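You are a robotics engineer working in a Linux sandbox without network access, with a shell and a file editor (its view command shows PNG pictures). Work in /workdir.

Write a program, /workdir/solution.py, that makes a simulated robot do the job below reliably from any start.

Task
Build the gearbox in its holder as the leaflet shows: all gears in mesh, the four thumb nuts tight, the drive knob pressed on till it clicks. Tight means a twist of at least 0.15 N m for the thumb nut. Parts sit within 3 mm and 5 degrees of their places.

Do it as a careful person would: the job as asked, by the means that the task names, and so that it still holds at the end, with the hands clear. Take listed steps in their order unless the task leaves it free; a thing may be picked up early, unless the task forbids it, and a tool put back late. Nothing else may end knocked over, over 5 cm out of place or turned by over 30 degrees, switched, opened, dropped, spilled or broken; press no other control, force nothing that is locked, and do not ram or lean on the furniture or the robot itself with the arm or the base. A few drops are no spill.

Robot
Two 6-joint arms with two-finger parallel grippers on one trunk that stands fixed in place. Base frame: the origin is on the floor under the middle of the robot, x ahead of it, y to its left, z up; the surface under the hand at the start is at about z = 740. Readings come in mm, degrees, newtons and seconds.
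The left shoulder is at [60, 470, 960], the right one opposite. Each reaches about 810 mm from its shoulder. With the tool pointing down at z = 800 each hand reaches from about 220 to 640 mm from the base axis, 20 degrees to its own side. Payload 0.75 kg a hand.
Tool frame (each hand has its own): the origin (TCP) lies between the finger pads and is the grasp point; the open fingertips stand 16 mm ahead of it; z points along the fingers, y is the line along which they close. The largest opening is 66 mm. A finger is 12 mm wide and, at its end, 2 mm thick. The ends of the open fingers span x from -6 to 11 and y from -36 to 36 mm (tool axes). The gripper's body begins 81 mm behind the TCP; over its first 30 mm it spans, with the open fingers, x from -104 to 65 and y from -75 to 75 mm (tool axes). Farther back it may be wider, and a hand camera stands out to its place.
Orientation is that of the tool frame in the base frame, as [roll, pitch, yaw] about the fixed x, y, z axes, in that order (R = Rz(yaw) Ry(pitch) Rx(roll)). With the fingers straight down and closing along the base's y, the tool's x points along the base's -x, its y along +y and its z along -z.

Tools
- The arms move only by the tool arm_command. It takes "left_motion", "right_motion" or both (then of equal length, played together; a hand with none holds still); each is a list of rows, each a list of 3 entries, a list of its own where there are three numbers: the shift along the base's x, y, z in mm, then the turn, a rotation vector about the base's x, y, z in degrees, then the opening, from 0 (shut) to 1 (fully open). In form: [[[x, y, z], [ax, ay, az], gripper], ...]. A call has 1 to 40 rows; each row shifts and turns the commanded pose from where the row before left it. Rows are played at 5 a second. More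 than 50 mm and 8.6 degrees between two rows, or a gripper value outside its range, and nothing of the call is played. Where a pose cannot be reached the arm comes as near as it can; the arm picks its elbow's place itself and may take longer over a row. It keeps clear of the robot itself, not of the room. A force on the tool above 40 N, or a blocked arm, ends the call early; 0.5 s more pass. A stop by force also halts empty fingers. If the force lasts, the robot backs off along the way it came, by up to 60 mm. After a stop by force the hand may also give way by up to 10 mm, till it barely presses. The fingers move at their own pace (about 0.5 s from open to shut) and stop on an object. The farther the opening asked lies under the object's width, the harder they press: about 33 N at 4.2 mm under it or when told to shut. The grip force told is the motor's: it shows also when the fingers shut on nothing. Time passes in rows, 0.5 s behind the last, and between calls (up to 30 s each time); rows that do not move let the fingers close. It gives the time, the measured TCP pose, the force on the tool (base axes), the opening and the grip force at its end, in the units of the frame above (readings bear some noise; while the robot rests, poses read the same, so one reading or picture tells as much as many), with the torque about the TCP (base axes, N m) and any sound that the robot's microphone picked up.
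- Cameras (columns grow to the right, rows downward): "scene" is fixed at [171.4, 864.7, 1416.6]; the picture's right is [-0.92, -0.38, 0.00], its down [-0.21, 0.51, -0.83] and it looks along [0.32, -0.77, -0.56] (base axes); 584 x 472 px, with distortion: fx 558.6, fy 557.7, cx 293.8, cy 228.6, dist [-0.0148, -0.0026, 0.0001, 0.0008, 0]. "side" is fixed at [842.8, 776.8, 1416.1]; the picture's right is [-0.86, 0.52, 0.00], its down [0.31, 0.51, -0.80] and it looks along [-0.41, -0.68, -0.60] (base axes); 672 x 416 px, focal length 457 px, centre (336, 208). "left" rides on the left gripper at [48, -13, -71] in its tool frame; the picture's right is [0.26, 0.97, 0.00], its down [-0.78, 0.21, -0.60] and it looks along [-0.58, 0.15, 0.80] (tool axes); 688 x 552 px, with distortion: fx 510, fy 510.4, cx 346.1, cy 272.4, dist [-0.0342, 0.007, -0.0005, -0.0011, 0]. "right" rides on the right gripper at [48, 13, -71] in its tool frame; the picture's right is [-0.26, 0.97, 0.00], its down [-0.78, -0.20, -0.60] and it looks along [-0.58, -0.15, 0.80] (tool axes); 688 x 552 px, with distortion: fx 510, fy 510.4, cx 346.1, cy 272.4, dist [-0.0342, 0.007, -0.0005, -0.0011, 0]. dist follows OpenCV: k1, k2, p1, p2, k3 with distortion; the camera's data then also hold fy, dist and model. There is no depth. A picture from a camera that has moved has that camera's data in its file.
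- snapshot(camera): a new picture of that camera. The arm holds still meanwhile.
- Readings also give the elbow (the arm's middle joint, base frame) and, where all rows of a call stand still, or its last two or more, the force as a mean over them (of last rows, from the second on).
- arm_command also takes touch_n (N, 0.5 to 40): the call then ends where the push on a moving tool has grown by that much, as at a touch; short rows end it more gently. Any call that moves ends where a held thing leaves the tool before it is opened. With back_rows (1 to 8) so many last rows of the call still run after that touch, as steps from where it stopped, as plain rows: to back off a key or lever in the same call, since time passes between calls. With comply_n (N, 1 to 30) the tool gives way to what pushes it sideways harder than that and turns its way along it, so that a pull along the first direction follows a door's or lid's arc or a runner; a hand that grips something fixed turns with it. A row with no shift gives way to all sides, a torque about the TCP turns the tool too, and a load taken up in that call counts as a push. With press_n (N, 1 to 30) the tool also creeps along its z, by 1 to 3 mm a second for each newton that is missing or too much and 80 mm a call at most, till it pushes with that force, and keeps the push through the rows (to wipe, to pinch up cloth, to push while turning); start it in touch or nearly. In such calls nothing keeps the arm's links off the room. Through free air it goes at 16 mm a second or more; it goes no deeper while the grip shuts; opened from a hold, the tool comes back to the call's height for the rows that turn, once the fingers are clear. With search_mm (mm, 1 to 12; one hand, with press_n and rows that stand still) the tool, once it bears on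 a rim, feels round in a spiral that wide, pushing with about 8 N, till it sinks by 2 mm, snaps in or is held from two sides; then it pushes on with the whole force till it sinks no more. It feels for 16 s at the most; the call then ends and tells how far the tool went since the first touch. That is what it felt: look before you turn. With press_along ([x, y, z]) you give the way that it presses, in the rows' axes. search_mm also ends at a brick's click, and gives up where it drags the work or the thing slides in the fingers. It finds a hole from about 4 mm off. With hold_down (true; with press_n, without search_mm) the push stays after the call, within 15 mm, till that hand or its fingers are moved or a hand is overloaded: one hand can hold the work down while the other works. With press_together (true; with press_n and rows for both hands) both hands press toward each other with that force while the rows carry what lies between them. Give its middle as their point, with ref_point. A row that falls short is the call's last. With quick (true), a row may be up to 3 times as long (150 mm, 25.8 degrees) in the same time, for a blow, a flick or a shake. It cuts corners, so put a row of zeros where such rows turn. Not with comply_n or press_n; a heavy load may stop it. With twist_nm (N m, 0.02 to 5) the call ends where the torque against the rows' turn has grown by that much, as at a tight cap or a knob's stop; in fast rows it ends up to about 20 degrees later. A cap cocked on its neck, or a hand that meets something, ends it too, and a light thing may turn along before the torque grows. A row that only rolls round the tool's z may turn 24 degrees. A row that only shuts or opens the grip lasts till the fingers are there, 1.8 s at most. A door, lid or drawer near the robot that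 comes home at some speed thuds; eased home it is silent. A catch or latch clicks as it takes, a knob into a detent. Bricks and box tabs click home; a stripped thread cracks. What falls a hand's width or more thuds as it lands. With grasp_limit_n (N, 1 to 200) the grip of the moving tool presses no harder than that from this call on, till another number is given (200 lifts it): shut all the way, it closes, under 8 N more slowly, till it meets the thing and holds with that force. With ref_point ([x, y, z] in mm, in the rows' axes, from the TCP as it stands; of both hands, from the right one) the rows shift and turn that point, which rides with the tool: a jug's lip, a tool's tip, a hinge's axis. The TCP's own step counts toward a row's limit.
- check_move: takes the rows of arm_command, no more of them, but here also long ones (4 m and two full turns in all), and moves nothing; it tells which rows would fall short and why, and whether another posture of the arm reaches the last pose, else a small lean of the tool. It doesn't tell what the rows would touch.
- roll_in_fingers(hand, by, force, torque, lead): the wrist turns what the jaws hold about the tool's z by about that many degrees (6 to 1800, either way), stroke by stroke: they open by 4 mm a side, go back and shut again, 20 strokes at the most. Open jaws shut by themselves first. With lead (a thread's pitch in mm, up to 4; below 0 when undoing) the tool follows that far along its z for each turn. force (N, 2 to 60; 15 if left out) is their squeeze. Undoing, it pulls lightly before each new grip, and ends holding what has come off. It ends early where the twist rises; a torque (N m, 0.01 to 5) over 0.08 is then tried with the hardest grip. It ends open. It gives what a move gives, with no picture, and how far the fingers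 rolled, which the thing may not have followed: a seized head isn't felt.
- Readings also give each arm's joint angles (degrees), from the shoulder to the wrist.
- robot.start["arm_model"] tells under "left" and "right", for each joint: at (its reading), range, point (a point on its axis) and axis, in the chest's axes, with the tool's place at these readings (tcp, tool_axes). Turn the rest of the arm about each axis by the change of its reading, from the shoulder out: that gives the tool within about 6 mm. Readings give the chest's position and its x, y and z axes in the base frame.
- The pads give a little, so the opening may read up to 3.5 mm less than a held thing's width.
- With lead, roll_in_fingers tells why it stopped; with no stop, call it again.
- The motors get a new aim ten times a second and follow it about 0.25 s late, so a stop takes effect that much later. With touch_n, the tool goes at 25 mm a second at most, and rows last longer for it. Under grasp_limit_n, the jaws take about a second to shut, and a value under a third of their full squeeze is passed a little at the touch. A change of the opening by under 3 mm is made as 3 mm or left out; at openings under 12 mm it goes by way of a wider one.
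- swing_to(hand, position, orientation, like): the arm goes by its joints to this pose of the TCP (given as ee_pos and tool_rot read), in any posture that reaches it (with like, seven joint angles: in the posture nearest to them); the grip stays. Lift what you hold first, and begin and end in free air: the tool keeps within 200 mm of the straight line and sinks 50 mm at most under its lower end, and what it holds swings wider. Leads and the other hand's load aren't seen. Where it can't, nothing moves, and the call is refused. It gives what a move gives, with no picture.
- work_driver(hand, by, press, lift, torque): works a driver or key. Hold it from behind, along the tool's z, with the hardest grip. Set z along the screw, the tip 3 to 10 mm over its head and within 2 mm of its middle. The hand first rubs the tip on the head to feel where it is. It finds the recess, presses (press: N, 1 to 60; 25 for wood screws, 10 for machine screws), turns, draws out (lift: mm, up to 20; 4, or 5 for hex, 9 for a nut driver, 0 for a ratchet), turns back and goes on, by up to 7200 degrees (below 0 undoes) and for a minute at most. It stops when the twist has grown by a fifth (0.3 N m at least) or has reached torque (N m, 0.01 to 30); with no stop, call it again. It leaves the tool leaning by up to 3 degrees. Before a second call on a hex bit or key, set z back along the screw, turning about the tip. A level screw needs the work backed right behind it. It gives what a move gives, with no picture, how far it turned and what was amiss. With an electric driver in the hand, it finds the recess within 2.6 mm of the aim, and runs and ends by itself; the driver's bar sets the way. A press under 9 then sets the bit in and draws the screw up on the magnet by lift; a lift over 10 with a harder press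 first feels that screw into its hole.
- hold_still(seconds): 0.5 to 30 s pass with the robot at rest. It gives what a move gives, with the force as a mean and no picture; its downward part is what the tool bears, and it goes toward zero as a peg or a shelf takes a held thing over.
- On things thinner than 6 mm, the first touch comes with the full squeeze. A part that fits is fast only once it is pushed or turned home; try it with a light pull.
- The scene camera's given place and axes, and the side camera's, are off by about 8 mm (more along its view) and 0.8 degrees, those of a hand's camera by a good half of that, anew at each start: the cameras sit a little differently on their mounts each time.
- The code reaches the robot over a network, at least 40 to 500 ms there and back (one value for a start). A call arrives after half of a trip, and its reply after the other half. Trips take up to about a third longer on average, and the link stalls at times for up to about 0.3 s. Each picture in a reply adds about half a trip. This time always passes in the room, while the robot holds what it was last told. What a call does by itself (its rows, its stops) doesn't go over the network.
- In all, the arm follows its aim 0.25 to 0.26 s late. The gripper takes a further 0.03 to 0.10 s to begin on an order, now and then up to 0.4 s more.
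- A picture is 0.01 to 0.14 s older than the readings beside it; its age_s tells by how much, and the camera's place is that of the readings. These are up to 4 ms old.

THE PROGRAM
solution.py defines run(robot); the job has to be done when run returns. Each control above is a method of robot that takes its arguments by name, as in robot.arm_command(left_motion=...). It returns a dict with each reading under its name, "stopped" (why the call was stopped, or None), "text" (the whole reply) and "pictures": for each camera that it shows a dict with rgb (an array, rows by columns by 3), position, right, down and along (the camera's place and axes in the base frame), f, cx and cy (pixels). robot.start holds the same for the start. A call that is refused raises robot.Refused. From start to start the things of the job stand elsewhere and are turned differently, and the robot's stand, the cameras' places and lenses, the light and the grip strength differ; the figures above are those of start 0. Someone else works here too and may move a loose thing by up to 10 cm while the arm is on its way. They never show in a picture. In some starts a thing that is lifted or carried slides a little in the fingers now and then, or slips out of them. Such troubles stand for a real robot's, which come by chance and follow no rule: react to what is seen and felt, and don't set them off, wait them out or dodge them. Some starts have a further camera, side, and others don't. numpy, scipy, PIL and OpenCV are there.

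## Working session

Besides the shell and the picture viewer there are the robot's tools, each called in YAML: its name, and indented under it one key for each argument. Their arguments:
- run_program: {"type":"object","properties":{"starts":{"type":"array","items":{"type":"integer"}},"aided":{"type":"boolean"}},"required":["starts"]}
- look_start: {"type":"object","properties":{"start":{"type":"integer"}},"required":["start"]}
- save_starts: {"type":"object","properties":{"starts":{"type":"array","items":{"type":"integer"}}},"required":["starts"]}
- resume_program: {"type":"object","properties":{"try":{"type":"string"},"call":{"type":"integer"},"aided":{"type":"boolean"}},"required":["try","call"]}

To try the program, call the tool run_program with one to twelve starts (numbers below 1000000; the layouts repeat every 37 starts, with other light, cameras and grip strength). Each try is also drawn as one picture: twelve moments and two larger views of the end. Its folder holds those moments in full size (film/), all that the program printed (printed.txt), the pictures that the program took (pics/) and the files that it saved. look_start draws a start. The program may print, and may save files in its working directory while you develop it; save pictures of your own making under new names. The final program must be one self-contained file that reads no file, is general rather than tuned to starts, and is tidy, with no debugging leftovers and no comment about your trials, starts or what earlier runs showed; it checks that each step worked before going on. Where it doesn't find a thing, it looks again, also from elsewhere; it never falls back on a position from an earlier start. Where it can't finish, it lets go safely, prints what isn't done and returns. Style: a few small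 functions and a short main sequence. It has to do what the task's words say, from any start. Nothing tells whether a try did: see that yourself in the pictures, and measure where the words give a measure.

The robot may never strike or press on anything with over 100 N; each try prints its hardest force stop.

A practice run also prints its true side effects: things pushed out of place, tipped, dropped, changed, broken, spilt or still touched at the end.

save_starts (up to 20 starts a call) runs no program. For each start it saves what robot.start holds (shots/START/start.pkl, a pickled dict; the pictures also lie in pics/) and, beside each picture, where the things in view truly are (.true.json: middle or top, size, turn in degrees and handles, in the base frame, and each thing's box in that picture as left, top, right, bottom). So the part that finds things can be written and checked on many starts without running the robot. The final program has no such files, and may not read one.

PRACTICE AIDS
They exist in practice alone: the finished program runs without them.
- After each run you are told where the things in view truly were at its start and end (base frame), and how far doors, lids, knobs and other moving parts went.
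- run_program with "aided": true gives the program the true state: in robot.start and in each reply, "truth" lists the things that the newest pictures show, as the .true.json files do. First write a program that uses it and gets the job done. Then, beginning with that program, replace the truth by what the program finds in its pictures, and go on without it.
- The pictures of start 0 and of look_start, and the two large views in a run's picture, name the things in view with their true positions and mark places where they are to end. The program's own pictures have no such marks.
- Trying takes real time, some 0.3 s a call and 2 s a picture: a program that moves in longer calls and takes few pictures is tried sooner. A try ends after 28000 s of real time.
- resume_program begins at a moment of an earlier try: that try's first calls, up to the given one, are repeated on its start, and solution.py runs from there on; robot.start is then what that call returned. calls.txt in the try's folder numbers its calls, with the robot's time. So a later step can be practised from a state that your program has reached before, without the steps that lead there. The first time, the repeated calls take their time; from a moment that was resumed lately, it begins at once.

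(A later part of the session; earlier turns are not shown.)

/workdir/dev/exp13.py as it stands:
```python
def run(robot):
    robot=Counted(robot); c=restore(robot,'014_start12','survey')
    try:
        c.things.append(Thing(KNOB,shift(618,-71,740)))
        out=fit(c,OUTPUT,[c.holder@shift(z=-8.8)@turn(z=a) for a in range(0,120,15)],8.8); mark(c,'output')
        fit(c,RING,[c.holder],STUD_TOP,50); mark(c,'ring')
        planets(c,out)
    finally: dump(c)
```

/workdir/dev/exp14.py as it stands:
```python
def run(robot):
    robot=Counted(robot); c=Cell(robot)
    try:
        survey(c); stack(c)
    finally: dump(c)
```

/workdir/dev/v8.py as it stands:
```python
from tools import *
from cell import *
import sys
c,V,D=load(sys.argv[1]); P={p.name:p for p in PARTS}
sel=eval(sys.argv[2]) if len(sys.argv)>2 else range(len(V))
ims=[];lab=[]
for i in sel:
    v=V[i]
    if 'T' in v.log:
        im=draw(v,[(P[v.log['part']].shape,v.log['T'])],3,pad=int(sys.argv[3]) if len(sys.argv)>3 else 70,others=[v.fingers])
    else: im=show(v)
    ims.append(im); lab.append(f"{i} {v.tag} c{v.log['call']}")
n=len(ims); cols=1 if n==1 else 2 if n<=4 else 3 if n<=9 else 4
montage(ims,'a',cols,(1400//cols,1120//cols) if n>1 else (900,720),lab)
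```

```bash
cd /workdir/runs; for r in 017_start12 017_start6; do echo $r; head -4 $r/printed.txt | cut -c1-200; grep -E '==|inserted|grip |relay|dip' $r/printed.txt | cut -c1-100 | awk '{printf "%s ", $0} /==/ {print ""}' | sed 's/  */ /g' | cut -c1-420; done
```

```text
017_start12
True 11 [532.87 106.74 754.2    0.     0.     0.68] [-0.   -0.13 -0.12  2.01  0.57  3.22 -2.02  5.99 -0.75 -0.22  0.29  0.27 -0.   -0.   -1.51  0.03  0.18]
True 22 [530.29 102.41 754.2    0.     0.     0.28] [ 0.39  0.35 -0.68 -0.7   0.04 -1.62 -4.69  5.98 -1.03 -0.26  0.08  0.07  0.02  1.03 -1.3   0.05  0.04]
[0.94 0.81 1.15 0.89 0.63 1.44 0.74 0.64 1.22 0.65 0.95 2.61 1.9  1.17 0.85 1.74 1.58 1.14 0.89 1.05 1.02 1.41]
True ('output', [512, 441, 740]) ('middle', [548, 229, 740]) ('ring g', [422, 292, 740]) ('ring g', [351, 480, 739]) ('planet', [346, -6, 740]) ('planet', [401, 22, 740]) ('planet', [349, 158, 740]) (
== survey: call 86 t 140 
 grip left merit -5.8 lean 0 swing -20 dip [ 1.06 -0.28 7.46 0.01 -0.14 0.2 ] [ 0.17 1.72 -0.56 -0.02 0.58 0.06] inserted True 1.6861055715781958 == output carrier 1: call 117 t 204 
 grip left merit -7.7 lean 8 swing 1 dip [ 0.98 1.04 75.05 0.41 -0.22 0.02] [ 0.19 -1.6 0.31 -0.06 0.22 0.12] inserted True 0.0062705805027007955 == ring gear 1: call 155 t 252 
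 grip left merit -11.9 lean 25 swing 1 dip [ 0.19 0.04 16.85 -0.14 0.03 -0.3 ] [ 0.22 1.24 -0.5 -0.42 0.44 0.29] inserted True 0.12096210827803588 == planet 1: call 185 t 296 
 grip left merit -9.2 lean 8 swing -7 dip [ 0.78 -1.29 18.36 -0.07 0.13 0.12] [ 0.27 1.32 -0.58 0.05 0.42 0.18] inserted True 1.3658942642377951 == planet 2: call 213 t 333 
 grip left merit -12.1 lean 30 swing 15 dip [ 0.34 0.36 18. -0.01 -0.17 -0.62] [ 0.22 1.6 -0.2 -0.4 0.35 0.32] inserted True 0.9803702661168927 == planet 3: call 245 t 377 
 grip left merit -4.9 lean 8 swing 13 dip [-0.92 -1.98 12.79 -0.16 0.11 -0.24] [ 0.04 1.72 -0.52 -0.13 0.49 -0.15] dip [ 0.03 0.34 11.53 -0.31 0.2 -0.38] [-0.15 1.75 -0.5 -0.23 0.58 -0.05] dip [ 0.29 0.33 11.13 0.05 -0.1 -0. ] [-0.15 1.39 -0.36 -0.15 -0.21 0.22] inserted True 2.988769430204343 == middle carrier 1: call 333 t 490 
 grip left merit -8.6 lean 20 swing -28 dip [-1.9 1.09 46.87 0.13 0.37 -0.04] [-0.23 1.04 -0.14 0.47 0.32 -0.01] inserted True 1.0826786322884345 == ring gear 2: call 365 t 534 
 grip left merit -11.5 lean 35 swing -8 dip [ 0.67 2.52 16.76 0.52 -0.09 0.21] [ 0.08 1.28 0.34 0.04 -0.34 -0.14] inserted True 0.12543598769559594 == planet 4: call 400 t 579 
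 grip right merit -15.1 lean 40 swing -28 dip [-1.64 1.21 9.9 0.48 0.62 0.32] [ 0.23 0.93 0.17 -0.81 -0.05 0.57] inserted True 0.7993494220021375 == planet 5: call 431 t 622 
 grip right merit -3.4 lean 0 swing 6 relay to [338. 0. 740.] grip left merit -10.2 lean 20 swing -0 dip [-0.35 2.68 14.58 0.74 0.23 0.14] [ 0.13 1.16 -0.91 0.24 0.32 -0.11] inserted True 0.22907038525499956 == planet 6: call 476 t 688 
 grip left merit -6.5 lean 25 swing -0 dip [-0.67 -0.93 12.67 -0.38 -0.13 0.25] [-0.16 1.58 -0.07 -0.03 0.09 0.22] inserted True 1.4963599531959062 == sun gear 1: call 505 t 724 
 grip left merit -10.7 lean 40 swing 3 dip [ 1.44 -0.76 41.66 -0.25 -0.88 -0.22] [-0.33 1.64 -0.54 0.83 0.67 -0.62] inserted True 1.7559721322775204 == cover 1: call 545 t 774 
017_start6
True 11 [525.98  -7.32 754.2    0.     0.   179.26] [ 0.   -0.07  0.01 -2.15 -0.43 -1.3   4.39  3.26  7.32  0.12 -0.21 -0.2  -0.    0.   -0.59 -0.33  0.14]
True 22 [527.96  -3.61 754.2    0.     0.   179.54] [-0.53 -0.16  0.09  0.42  1.49 -2.68  3.34  1.41 -2.77 -0.24  0.09  0.02  0.42 -1.35  0.25 -0.01  0.21]
[1.66 1.12 0.87 1.05 0.99 1.78 1.69 1.02 0.8  1.06 1.48 3.46 1.01 1.49 1.21 0.79 1.73 0.51 1.22 0.7  1.63 0.84]
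True ('output', [395, 130, 740]) ('middle', [559, -131, 740]) ('ring g', [431, 260, 739]) ('ring g', [635, 307, 739]) ('planet', [382, -16, 740]) ('planet', [325, -20, 740]) ('planet', [411, -326, 740
== survey: call 86 t 153 
 grip left merit -8.9 lean 25 swing 16 dip [ 0.81 -1. 8.8 -0.41 0.31 0.05] [ 0.23 1.45 -0.77 0.49 0.68 -0.25] inserted True 0.7899434128347593 == output carrier 1: call 113 t 211 
 grip left merit -3.4 lean 0 swing 4 relay to [381. 135. 740.] grip right merit -12.8 lean 35 swing -0 dip [-0.38 0.45 84. -0.08 0.08 -0.07] [ 0.26 1.64 0.14 -0.51 -0.09 0.34] dip [-1.33 -2.51 86.49 -0.46 -0.31 -0.13] [ 0.13 1.69 -0.59 -0.34 0.14 0.31] dip [ 1.33 -1.53 89.38 -0.28 -0.43 -0.12] [ 0.31 1.81 -0.58 -0.47 0.43 0.2 ] inserted True 1.588215956871295 == ring gear 1: call 281 t 477 
 grip right merit -14.5 lean 35 swing -19 dip [ 0.23 0.78 19.22 0.2 -0.17 -0.37] [ 0.17 1.35 -0.82 0.57 0.75 -0.26] inserted True 0.7962749053120888 == planet 1: call 312 t 524 
 grip left merit -10.7 lean 25 swing -3 dip [ 1.35 -1.23 20.81 -0.33 0.03 0.11] [ 0.17 1.62 -0.92 0.08 0.69 0.07] dip [-0.43 -0.85 22.11 -0.39 -0.01 0.03] [-0.06 1.76 0.41 0.03 -0.06 0.16] dip [ 0.84 -1.41 22.57 -0.12 -0.03 0.04] [ 0.26 1.54 -0.49 0.12 0.1 -0.14] dip [ 0.77 -4.58 30.59 -1.16 -0.5 -0.08] [ 0.26 2.52 0.9 -0.18 -0.2 -0.11] inserted False 33.227471794432745 == planet 2: call 449 t 728 
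 grip right merit -10.8 lean 25 swing -13 dip [ -2.32 -16.41 18.83 -0.34 0.97 -1.34] [-0.06 1.08 0.85 -0.04 0.29 -0.23] inserted True 0.7698261719198172 == planet 3: call 480 t 775 
 grip right merit -7.5 lean 25 swing 19 dip [-21.03 16.37 27.92 -2.18 3.45 2.97] [ 17.54 5.93 22.02 8.46 -31.49 -15.89] inserted True 3.0558402613636417 == middle carrier 1: call 538 t 853 
 grip left merit -10.5 lean 35 swing 26 dip [26.04 38.44 79.43 0.72 -0.59 1.02] [-20.56 3.71 -11.09 -0.03 0.62 -18.88] inserted True -9.741517546756086 == ring gear 2: call 572 t 900 
 grip right merit -11.7 lean 35 swing 0 
```

```bash
cd /workdir/runs; head -32 017_start27/printed.txt | cut -c1-160
```

```text
True 11 [ 443.04  105.58  754.2    -0.     -0.   -179.67] [-0.    0.02 -0.03  1.91 -3.2  -2.41 -1.78 -2.   -0.9   0.05  0.22  0.14 -0.   -0.   -1.17  0.01  0.01
True 22 [435.82  99.24 754.2    0.     0.   179.57] [-0.6   0.19  0.01  0.68  0.16 -3.78 -0.62 -3.91  8.27 -0.13  0.12  0.04  2.35  1.29 -1.18  0.16 -0.2 ]
[1.75 1.68 1.39 3.44 2.33 4.3  2.53 1.1  1.56 1.35 1.93 1.58 0.66 1.49 0.7  0.9  1.58 0.94 1.91 0.43 0.67 1.33]
True ('output', [542, 227, 741]) ('middle', [409, 255, 740]) ('ring g', [543, 355, 740]) ('ring g', [402, 497, 739]) ('planet', [497, -287, 740]) ('planet', [49
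== survey: call 86 t 161
  place output carrier [-0.2   0.24 -0.11  0.03 -0.01  0.05] share 0.92 seen 1.00
  grip left merit -4.9 lean 0 swing -47
  place output carrier [-0.22 -0.4   0.07 -0.    0.03  0.  ] share 0.82 seen 0.55
   line [3.13 2.39] [ 0.46 -1.   -0.07] h 3.0 [-0.24  1.05  0.12  0.6  -0.13 -0.45]
   line [ 1.32 -0.42] [-0.35 -0.32  0.53] h 3.8 [-0.22  0.82 -0.76  0.4   0.01 -0.46]
   line [-2.64  0.25] [-0.19  0.06  0.52] h 7.5 [-0.19  0.74 -0.12  0.39 -0.05 -0.37]
   line [ 0.68 -0.33] [-0.32 -0.29  0.33] h 4.3 [ 0.1   0.78  0.2   0.41 -0.05 -0.26]
  at pick [ 1.47 -0.49  2.42  0.3   0.55  0.32]
  closed [ 1.08 -0.74  2.66  0.47  0.38  0.34] 6.5
  in hand [-0.87  0.16 -0.39 -0.45  0.42  1.02] share 0.72 width 6.5
  in hand [-0.23  0.03 -0.27  0.07  0.05 -0.07] share 0.82 width 6.5
   line [ 3.83 -3.65] [-1.07 -0.05 -0.18] h 7.0 [ 0.13  1.35 -0.08 -0.6  -0.08  0.45]
   line [ 1.27 -0.42] [-0.26 -0.37 -0.67] h 9.0 [-0.22  0.86 -0.74 -0.52  0.07  0.51]
   line [-0.4   0.17] [-0.18 -0.25 -0.63] h 11.0 [-0.19  0.89 -0.65 -0.54  0.05  0.55]
   dip [-2.17  1.01  9.21  0.15  0.09  0.63] [-0.14  1.62 -0.59 -0.42  0.37  0.55]
   sink [ 1.6  -0.43  3.74 -0.13  0.06  0.07] [ 0.18  1.59 -0.21 -0.04  0.07  0.29] [1.5, -3.9, 2.1]
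   sink [ 1.66 -0.74 -0.44 -0.14  0.12  0.17] [ 0.15  1.74 -0.3  -0.25  0.06  0.38] [1.0, -2.3, 3.3]
  inserted True -0.43684304773591975
  place output carrier [0.9  0.1  0.13 0.07 0.04 0.77] share 0.87 seen 0.96
== output carrier 1: call 115 t 228
  place ring gear [-0.09 -0.45 -0.02 -0.08  0.09 -0.01] share 0.90 seen 1.00
  grip left merit -6.6 lean 0 swing 6
  place ring gear [ 0.11 -0.11 -0.25 -0.14  0.08 -0.02] share 0.85 seen 0.34
   line [ 4.74 -1.79] [-0.58 -0.85 -0.07] h 1.5 [ 0.16  1.01 -0.7  -0.6  -0.19  0.45]
   line [-1.06  0.79] [-0.47 -0.16  0.22] h 5.3 [-0.06  0.79 -0.6  -0.6  -0.04  0.44]
   line [2.44 0.72] [-0.49 -0.39  0.21] h 1.9 [ 0.22  0.84 -0.31 -0.58  0.18  0.43]
   line [ 2.2  -0.13] [-0.39 -0.42  0.26] h 1.4 [ 0.17  0.73 -0.74 -0.46  0.11  0.18]
```

```bash
cd /workdir/runs; stat -c '%y %n' 015_start12/printed.txt 016_start12/printed.txt ../dev/exp13.py ../dev/exp14.py 017*/printed.txt 017*/marks.pkl 017*/film.png | cut -c12-19,36-; for r in 017_start12 017_start27; do ls -l --time-style=full-iso $r/pics | awk '{print $7}' | cut -c1-8 | sed -n '2p;40p;80p;$p' | tr '\n' ' '; ls $r/pics | wc -l; done; sed -n 33,62p 017_start27/printed.txt | cut -c1-130
```

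```text
17:14:38 015_start12/printed.txt
17:31:16 016_start12/printed.txt
17:19:13 ../dev/exp13.py
17:37:47 ../dev/exp14.py
18:04:54 017_start12/printed.txt
19:58:51 017_start27/printed.txt
18:08:01 017_start6/printed.txt
18:04:44 017_start12/marks.pkl
19:58:42 017_start27/marks.pkl
18:07:37 017_start6/marks.pkl
00:00:00 017_start12/film.png
00:00:00 017_start27/film.png
00:00:00 017_start6/film.png
00:00:00 00:00:00 00:00:00 00:00:00 218
00:00:00 00:00:00 00:00:00 00:00:00 244
   line [ 1.33 -0.18] [-0.37 -0.34  0.25] h 2.1 [ 0.16  0.73 -1.01 -0.45  0.11  0.18]
   line [ 0.6  -0.21] [-0.37 -0.26  0.25] h 2.9 [ 0.16  0.75 -1.14 -0.46  0.11  0.18]
  at pick [-0.33  0.45 -0.61 -0.38  0.13  0.25]
  closed [ 0.08  0.53 -0.32 -0.42  0.15  0.27] 8.6
  in hand [ 0.95  0.83 -0.5   0.04  0.04  1.66] share 0.74 width 8.6
  in hand [ 0.09  0.07 -0.06  0.16  0.07  0.2 ] share 0.71 width 8.3
   line [ 3.14 -2.11] [-1.1  -0.4   0.15] h 5.8 [ 0.2   1.16  0.35 -0.6  -0.42  0.19]
   line [0.27 0.83] [-0.47  0.27  0.45] h 4.4 [-0.07  0.85  0.51 -0.56 -0.64  0.19]
   line [0.51 0.49] [-0.2   0.43 -0.18] h 0.8 [ 0.16  0.82 -0.16 -0.46 -0.03  0.05]
   line [0.39 0.06] [-0.22  0.4  -0.21] h 1.1 [ 0.17  0.8  -0.35 -0.46 -0.12  0.02]
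   dip [-0.39  0.6  82.62  0.38 -0.3   0.19] [ 0.16  1.37 -0.32 -0.52 -0.13  0.02]
   sink [-0.97  1.06 77.3   0.38 -0.12 -0.22] [ 0.31  1.37  0.31 -0.49 -0.46  0.2 ] [1.7, -2.2, 3.2]
   sink [-0.38  0.85 73.05  0.19 -0.23 -0.29] [ 0.25  1.49  0.3  -0.42 -0.35  0.05] [0.8, -3.0, 2.6]
   sink [-0.53  0.74 68.33  0.09 -0.28 -0.24] [ 0.25  1.55  0.07 -0.37 -0.08 -0.22] [0.9, -4.0, 2.5]
   sink [-0.89  1.17 62.58  0.02 -0.31 -0.2 ] [ 0.23  1.64 -0.31 -0.34  0.28 -0.2 ] [2.2, -3.0, 2.9]
   sink [-0.5   1.03 57.31 -0.01 -0.36 -0.2 ] [ 0.21  1.65 -0.24 -0.34  0.26 -0.21] [2.3, -1.9, 2.4]
   sink [-0.6   0.79 52.04 -0.05 -0.36 -0.17] [ 0.23  1.65 -0.26 -0.32  0.29 -0.17] [1.9, -3.6, 2.3]
   sink [-0.75  0.77 45.94 -0.05 -0.35 -0.19] [ 0.24  1.59 -0.32 -0.31  0.41 -0.18] [1.8, -2.8, 2.6]
   sink [-0.83  0.78 40.91 -0.13 -0.43 -0.2 ] [ 0.24  1.78 -0.46 -0.29  0.47 -0.2 ] [2.8, -3.1, 2.2]
   sink [-0.84  0.85 35.79 -0.01 -0.27 -0.21] [ 0.23  1.63 -0.19 -0.29  0.15 -0.21] [-1.3, -0.9, 2.8]
   sink [-0.94  0.68 31.04  0.05 -0.15 -0.21] [ 0.24  1.56  0.02 -0.25 -0.12 -0.23] [0.6, -1.6, 2.6]
   sink [-0.54  0.84 27.19 -0.11 -0.43 -0.13] [ 0.22  1.85 -0.36 -0.32  0.28 -0.13] [0.6, -2.9, 3.6]
   sink [-0.89  0.63 22.36  0.03 -0.11 -0.06] [ 0.22  1.55  0.02 -0.21 -0.12 -0.09] [0.0, -1.9, 3.4]
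   sink [-0.61  0.8  18.   -0.26 -0.53 -0.29] [ 0.2   1.92 -0.62 -0.27  0.65 -0.02] [2.6, -4.0, 2.8]
   sink [-0.76  0.63 13.7   0.   -0.4  -0.21] [ 0.28  1.75 -0.25 -0.4   0.19 -0.11] [-0.4, -1.5, 2.2]
   sink [-0.68  0.72 10.6   0.   -0.4  -0.22] [ 0.27  1.87 -0.23 -0.4   0.05  0.18] [3.4, -4.4, 2.5]
   sink [-0.65  0.65  7.87 -0.08 -0.47 -0.22] [ 0.27  1.97 -0.36 -0.38  0.18  0.17] [2.7, -3.3, 3.0]
   sink [-0.66  0.58  4.32 -0.16 -0.5  -0.21] [ 0.25  1.94 -0.48 -0.34  0.41  0.14] [2.7, -4.8, 3.6]
   sink [-0.75  0.68  1.31 -0.14 -0.45 -0.16] [ 0.25  1.98 -0.45 -0.32  0.28  0.17] [3.5, -3.0, 4.4]
  inserted True 1.306786345319665
```

```bash
cd /workdir/dev; python3 v8.py 017_start27 "[43,44,48,49,50,51]" 150
```

```text
(no output)
```

View /workdir/pics/a.png

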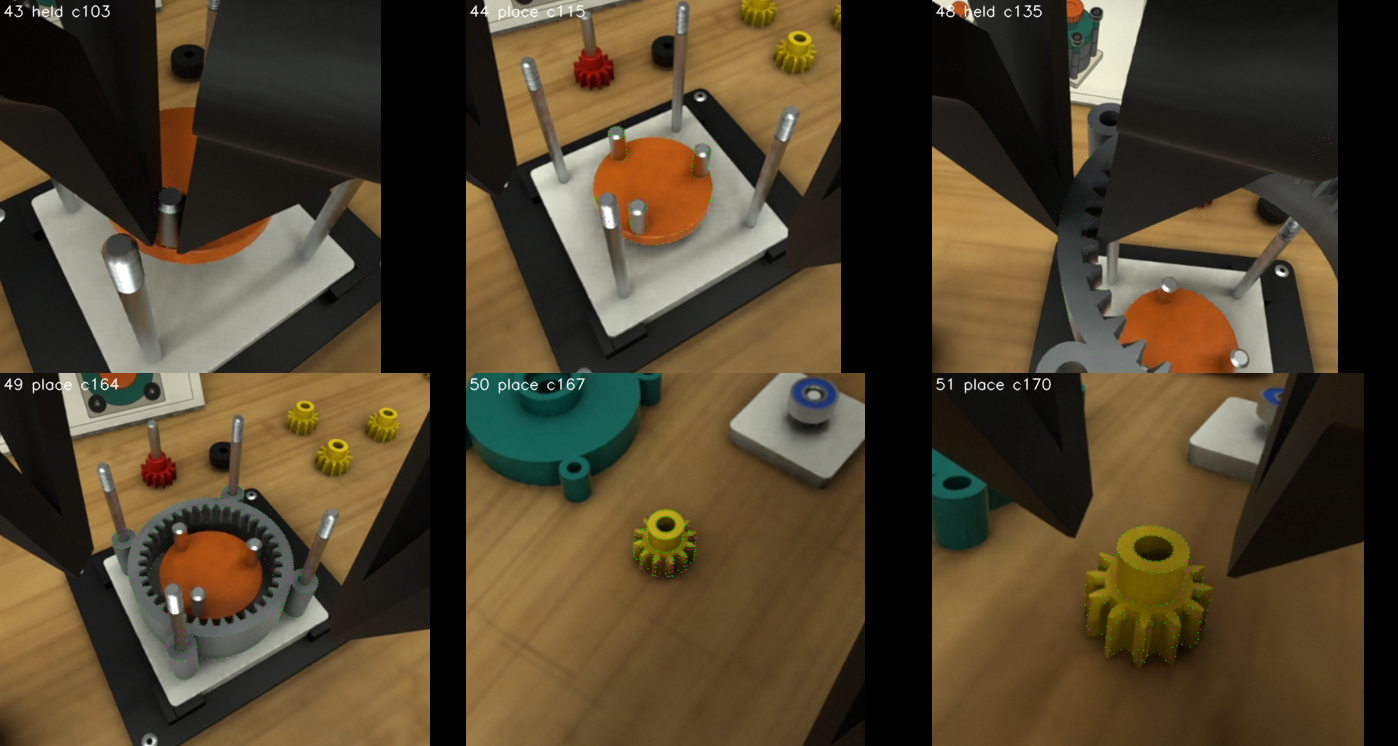

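```bash
cd /workdir/runs; grep -E '==|inserted|grip |relay|dip' 017_start27/printed.txt | cut -c1-48 | awk '{printf "%s ", $0} /==/ {print ""}' | sed 's/  */ /g' | cut -c1-330; sed -n 63,112p 017_start27/printed.txt | cut -c1-130
```

```text
== survey: call 86 t 161 
 grip left merit -4.9 lean 0 swing -47 dip [-2.17 1.01 9.21 0.15 0.09 0.63] [-0 inserted True -0.43684304773591975 == output carrier 1: call 115 t 228 
 grip left merit -6.6 lean 0 swing 6 dip [-0.39 0.6 82.62 0.38 -0.3 0.19] [ 0 inserted True 1.306786345319665 == ring gear 1: call 164 t 302 
 grip left merit -11.2 lean 25 swing -16 dip [-1.58 2.52 17.59 0.24 -0.33 -0.31] [ 0 inserted True 0.31617903781580026 == planet 1: call 196 t 353 
 grip right merit -11.6 lean 30 swing 5 dip [-0.22 -0.99 14.85 -0.44 0.25 0.15] [-0 inserted True 1.4394250941649034 == planet 2: call 228 t 406 
 grip left merit -14.6 lean 35 swing 37 dip [-1.34 -1.79 14.92 -0.45 0.61 0.46] [-0 inserted True 1.0340996730386678 == planet 3: call 257 t 461 
 grip left merit -3.9 lean 0 swing -28 dip [ 0.17 -2.04 14.22 0.04 -0.57 -0.22] [-0 inserted True 2.6030674185917633 == middle carrier 1: call 291 t 509 
 grip left merit -6.7 lean 0 swing -31 dip [-0.4 0.42 50.72 0.63 0.6 0.17] [-0 dip [-0.41 0.86 52.74 0.04 0.14 -0.17] [-0 dip [ 1.7 -1.09 56.15 -0.62 -0.26 0.2 ] [-0 dip [-0.07 0.76 53.21 -0.43 0.09 -0.07] [-0 inserted False 67.76250691301561 == ring gear 2: call 421 t 709 
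 grip right merit -12.7 lean 35 swing -3 dip [ 0.04 1.15 20.7 0.46 -0.42 0.39] [ 0 dip [ 2.96 1.97 29.8 0.75 -1.08 0.01] [ 0 dip [-0.58 -1.51 12.49 -0.55 -0.15 0.44] [ 0 dip [ 2.06 -0.69 17.87 -0.37 -0.82 0.25] [ 0 inserted False 36.678441002058435 == planet 4: call 1102 t 1769 
 grip right merit -12.2 lean 35 swing 19 dip [ 0.16 -1.93 19.24 -0.9 -0.36 0.11] [ 1 dip [ 1.84 0.24 23.52 -0.12 -0.92 -0.07] [ 0 dip [ 0.33 0.31 22.29 -0.15 -0.56 -0.02] [ 0 dip [ 0.58 0.59 21.69 -0.14 -0.53 -0.23] [ 0 inserted False 33.08496718420736 == planet 5: call 1253 t 2000 
 grip right merit -11.3 lean 30 swing -13 dip [ 3.38 0. 32.95 -0.79 -1.32 0.75] [0. dip [ 4.21 0.26 25.96 0.54 -0.86 -0.1 ] [-0 dip [ 1.52 -0.66 23.66 0.87 -0.75 -0.4 ] [-0 dip [-0.43 1.17 24.17 -0.33 -0.22 0.17] [ 0 inserted False 33.67659832536208 == planet 6: call 1391 t 2209 
 grip left merit -6.8 lean 20 swing -31 dip [ 1.64 -2.49 18.64 -0.75 -0.26 0.02] [ 0 dip [-0.18 -2.12 17.84 -0.95 0.05 -0.19] [ 0 dip [ 0.99 -2.74 19.46 -1.1 -0.06 -0.35] [-0 dip [-0.82 -2.46 19.13 -1.13 0.11 -0.31] [-0 inserted False 27.363145820939394 == sun gear 1: call 1516 t 2401 
 grip right merit -7.8 lean 35 swing 32 dip [-1.13 -2.34 33.61 -0.72 0.45 0.09] [-0 dip [ 0.24 0.73 44.16 0.01 -0.3 0.12] [ 0 dip [-1.35 -3.04 36.11 -0.54 -0.08 -0.28] [-0 dip [-0.58 1.56 40.05 0.09 -0.54 0.01] [ 0 inserted False 53.55335272389891 == cover 1: call 1625 t 2567 
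  place ring gear [ 0.22  0.45  0.74 -0.01 -0.01 -0.12] share 0.90 seen 0.88
== ring gear 1: call 164 t 302
  place planet gear [ 0.35  1.55  0.31 -0.01 -0.01 -0.44] share 0.80 seen 1.00
  grip left merit -11.2 lean 25 swing -16
  place planet gear [ 0.28 -0.43 -0.59 -0.01 -0.02  0.32] share 0.81 seen 1.00
   line [3.59 1.29] [-0.47 -0.49  0.14] h 2.7 [-0.15  1.2  -0.7   0.55 -0.04 -0.45]
   line [-1.17 -0.02] [ 0.14 -0.2  -0.17] h 8.7 [ 0.18  0.76 -0.56  0.43  0.19 -0.18]
   line [ 1.2  -0.92] [-0.04 -0.16 -0.02] h 3.0 [ 0.11  0.72 -0.2   0.46  0.42 -0.49]
   line [0.28 0.67] [-0.22 -0.34 -0.18] h 7.8 [-0.08  0.77  0.1   0.28 -0.18  0.05]
  at pick [ 0.85 -0.98  0.96  0.06  0.19 -0.34]
  closed [-0.1  -1.22  0.53  0.12  0.1  -0.31] 13.8
  in hand [-1.78 -0.25  0.6   0.23  0.52 -0.39] share 0.81 width 13.8
  in hand [ 0.04  0.05  0.   -0.01 -0.16 -0.06] share 0.77 width 13.8
   line [4.26 1.39] [-0.6  -0.45  0.35] h 6.8 [ 0.3   1.27 -0.7  -0.16 -0.04  0.06]
   line [-1.3   0.07] [-0.48 -0.11  0.43] h 12.4 [ 0.33  0.85 -0.4  -0.29 -0.16 -0.07]
   line [0.63 0.43] [-0.35  0.21  0.31] h 9.0 [-0.08  0.86  0.27 -0.41 -0.2   0.14]
   dip [-1.58  2.52 17.59  0.24 -0.33 -0.31] [ 0.02  1.56 -0.16 -0.23  0.11  0.07]
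   sink [-1.07  1.35 12.64  0.06 -0.03 -0.18] [ 0.28  1.53  0.15 -0.25 -0.36  0.23] [-1.6, 0.7, 5.4]
   sink [ 0.25  1.11  7.39 -0.14 -0.22 -0.26] [ 0.17  1.52  0.02 -0.24 -0.02 -0.05] [2.0, -2.9, 4.1]
   sink [-0.    1.13  3.25 -0.03 -0.08 -0.18] [ 0.16  1.63  0.14 -0.25 -0.36  0.11] [1.5, -1.9, 4.4]
   sink [ 0.61  1.14  0.32 -0.34 -0.23 -0.12] [ 0.14  1.79 -0.18 -0.26  0.13  0.06] [-0.2, 0.8, 6.8]
  inserted True 0.31617903781580026
  place output carrier [-1.36 -0.49 -0.78  0.01 -0.12 -0.12] share 0.83 seen 0.92
  place planet gear [-0.15 -0.22  0.66  0.1  -0.23 -1.82] share 0.85 seen 0.65
== planet 1: call 196 t 353
  place planet gear [ 0.11  0.4   0.22  0.01 -0.03 -0.1 ] share 0.83 seen 1.00
  grip right merit -11.6 lean 30 swing 5
  place planet gear [ 0.07 -0.11 -0.28 -0.03 -0.01 -0.08] share 0.83 seen 1.00
   line [ 2.13 -0.9 ] [ 0.31 -0.59 -0.1 ] h 4.5 [ 0.13  1.08 -0.37 -0.39 -0.27  0.4 ]
   line [-0.87 -0.84] [-0.3  -0.06  0.12] h 6.4 [-0.16  0.84 -0.25 -1.01 -0.18  0.79]
   line [0.47 0.33] [-0.2   0.14  0.39] h 4.3 [-0.24  0.84  0.03 -0.12  0.25 -0.05]
  at pick [ 0.24 -0.56 -1.49 -0.06 -0.54  0.37]
  closed [ 0.47  0.15 -1.41 -0.26 -0.42  0.55] 13.0
  in hand [-0.05  0.54  0.03  0.19  0.02 -0.22] share 0.89 width 13.0
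  in hand [-0.03  0.01 -0.08  0.01  0.07  0.36] share 0.80 width 13.0
   line [3.23 0.26] [ 0.74 -0.01 -0.21] h 3.4 [-0.24  1.24 -0.7   0.52  0.13 -0.23]
   line [-0.19 -1.57] [ 0.37  0.1  -0.31] h 8.5 [ 0.03  0.78 -0.63  0.42  0.07 -0.22]
   line [-0.83 -1.01] [ 0.21  0.02 -0.25] h 8.9 [-0.18  0.72 -0.46  0.22  0.12 -0.13]
   line [ 1.11 -0.09] [ 0.6   0.16 -0.36] h 5.4 [-0.27  0.7   0.02  0.54  0.1  -0.1 ]
   line [-0.54 -0.04] [ 0.32 -0.01 -0.11] h 8.7 [-0.2   0.65  0.02  0.24 -0.1  -0.14]
   dip [-0.22 -0.99 14.85 -0.44  0.25  0.15] [-0.13  1.28 -0.49  0.26  0.39 -0.19]
   sink [-0.05  0.16  9.51 -0.2  -0.64  0.14] [-0.05  1.41 -0.08  0.86  0.18 -0.42] [3.0, 3.2, 4.6]
   sink [-0.3  -0.61  3.79 -0.33 -0.22  0.04] [-0.29  1.28  0.26  0.36 -0.33 -0.03] [-2.0, -1.3, 4.7]
   sink [ 0.99  0.58  1.44  0.01 -0.55  0.28] [-0.23  1.55  0.21  0.35 -0.01  0.18] [-0.4, 1.0, 8.3]
  inserted True 1.4394250941649034
  place output carrier [ 0.71 -1.17  0.24 -0.07 -0.    1.4 ] share 0.93 seen 0.95
  place planet gear [-0.29 -0.05  0.31 -0.11 -0.16  4.09] share 0.83 seen 0.82
== planet 2: call 228 t 406
  place planet gear [ 0.    0.19  0.11  0.01 -0.02  0.57] share 0.78 seen 1.00
  grip left merit -14.6 lean 35 swing 37
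```

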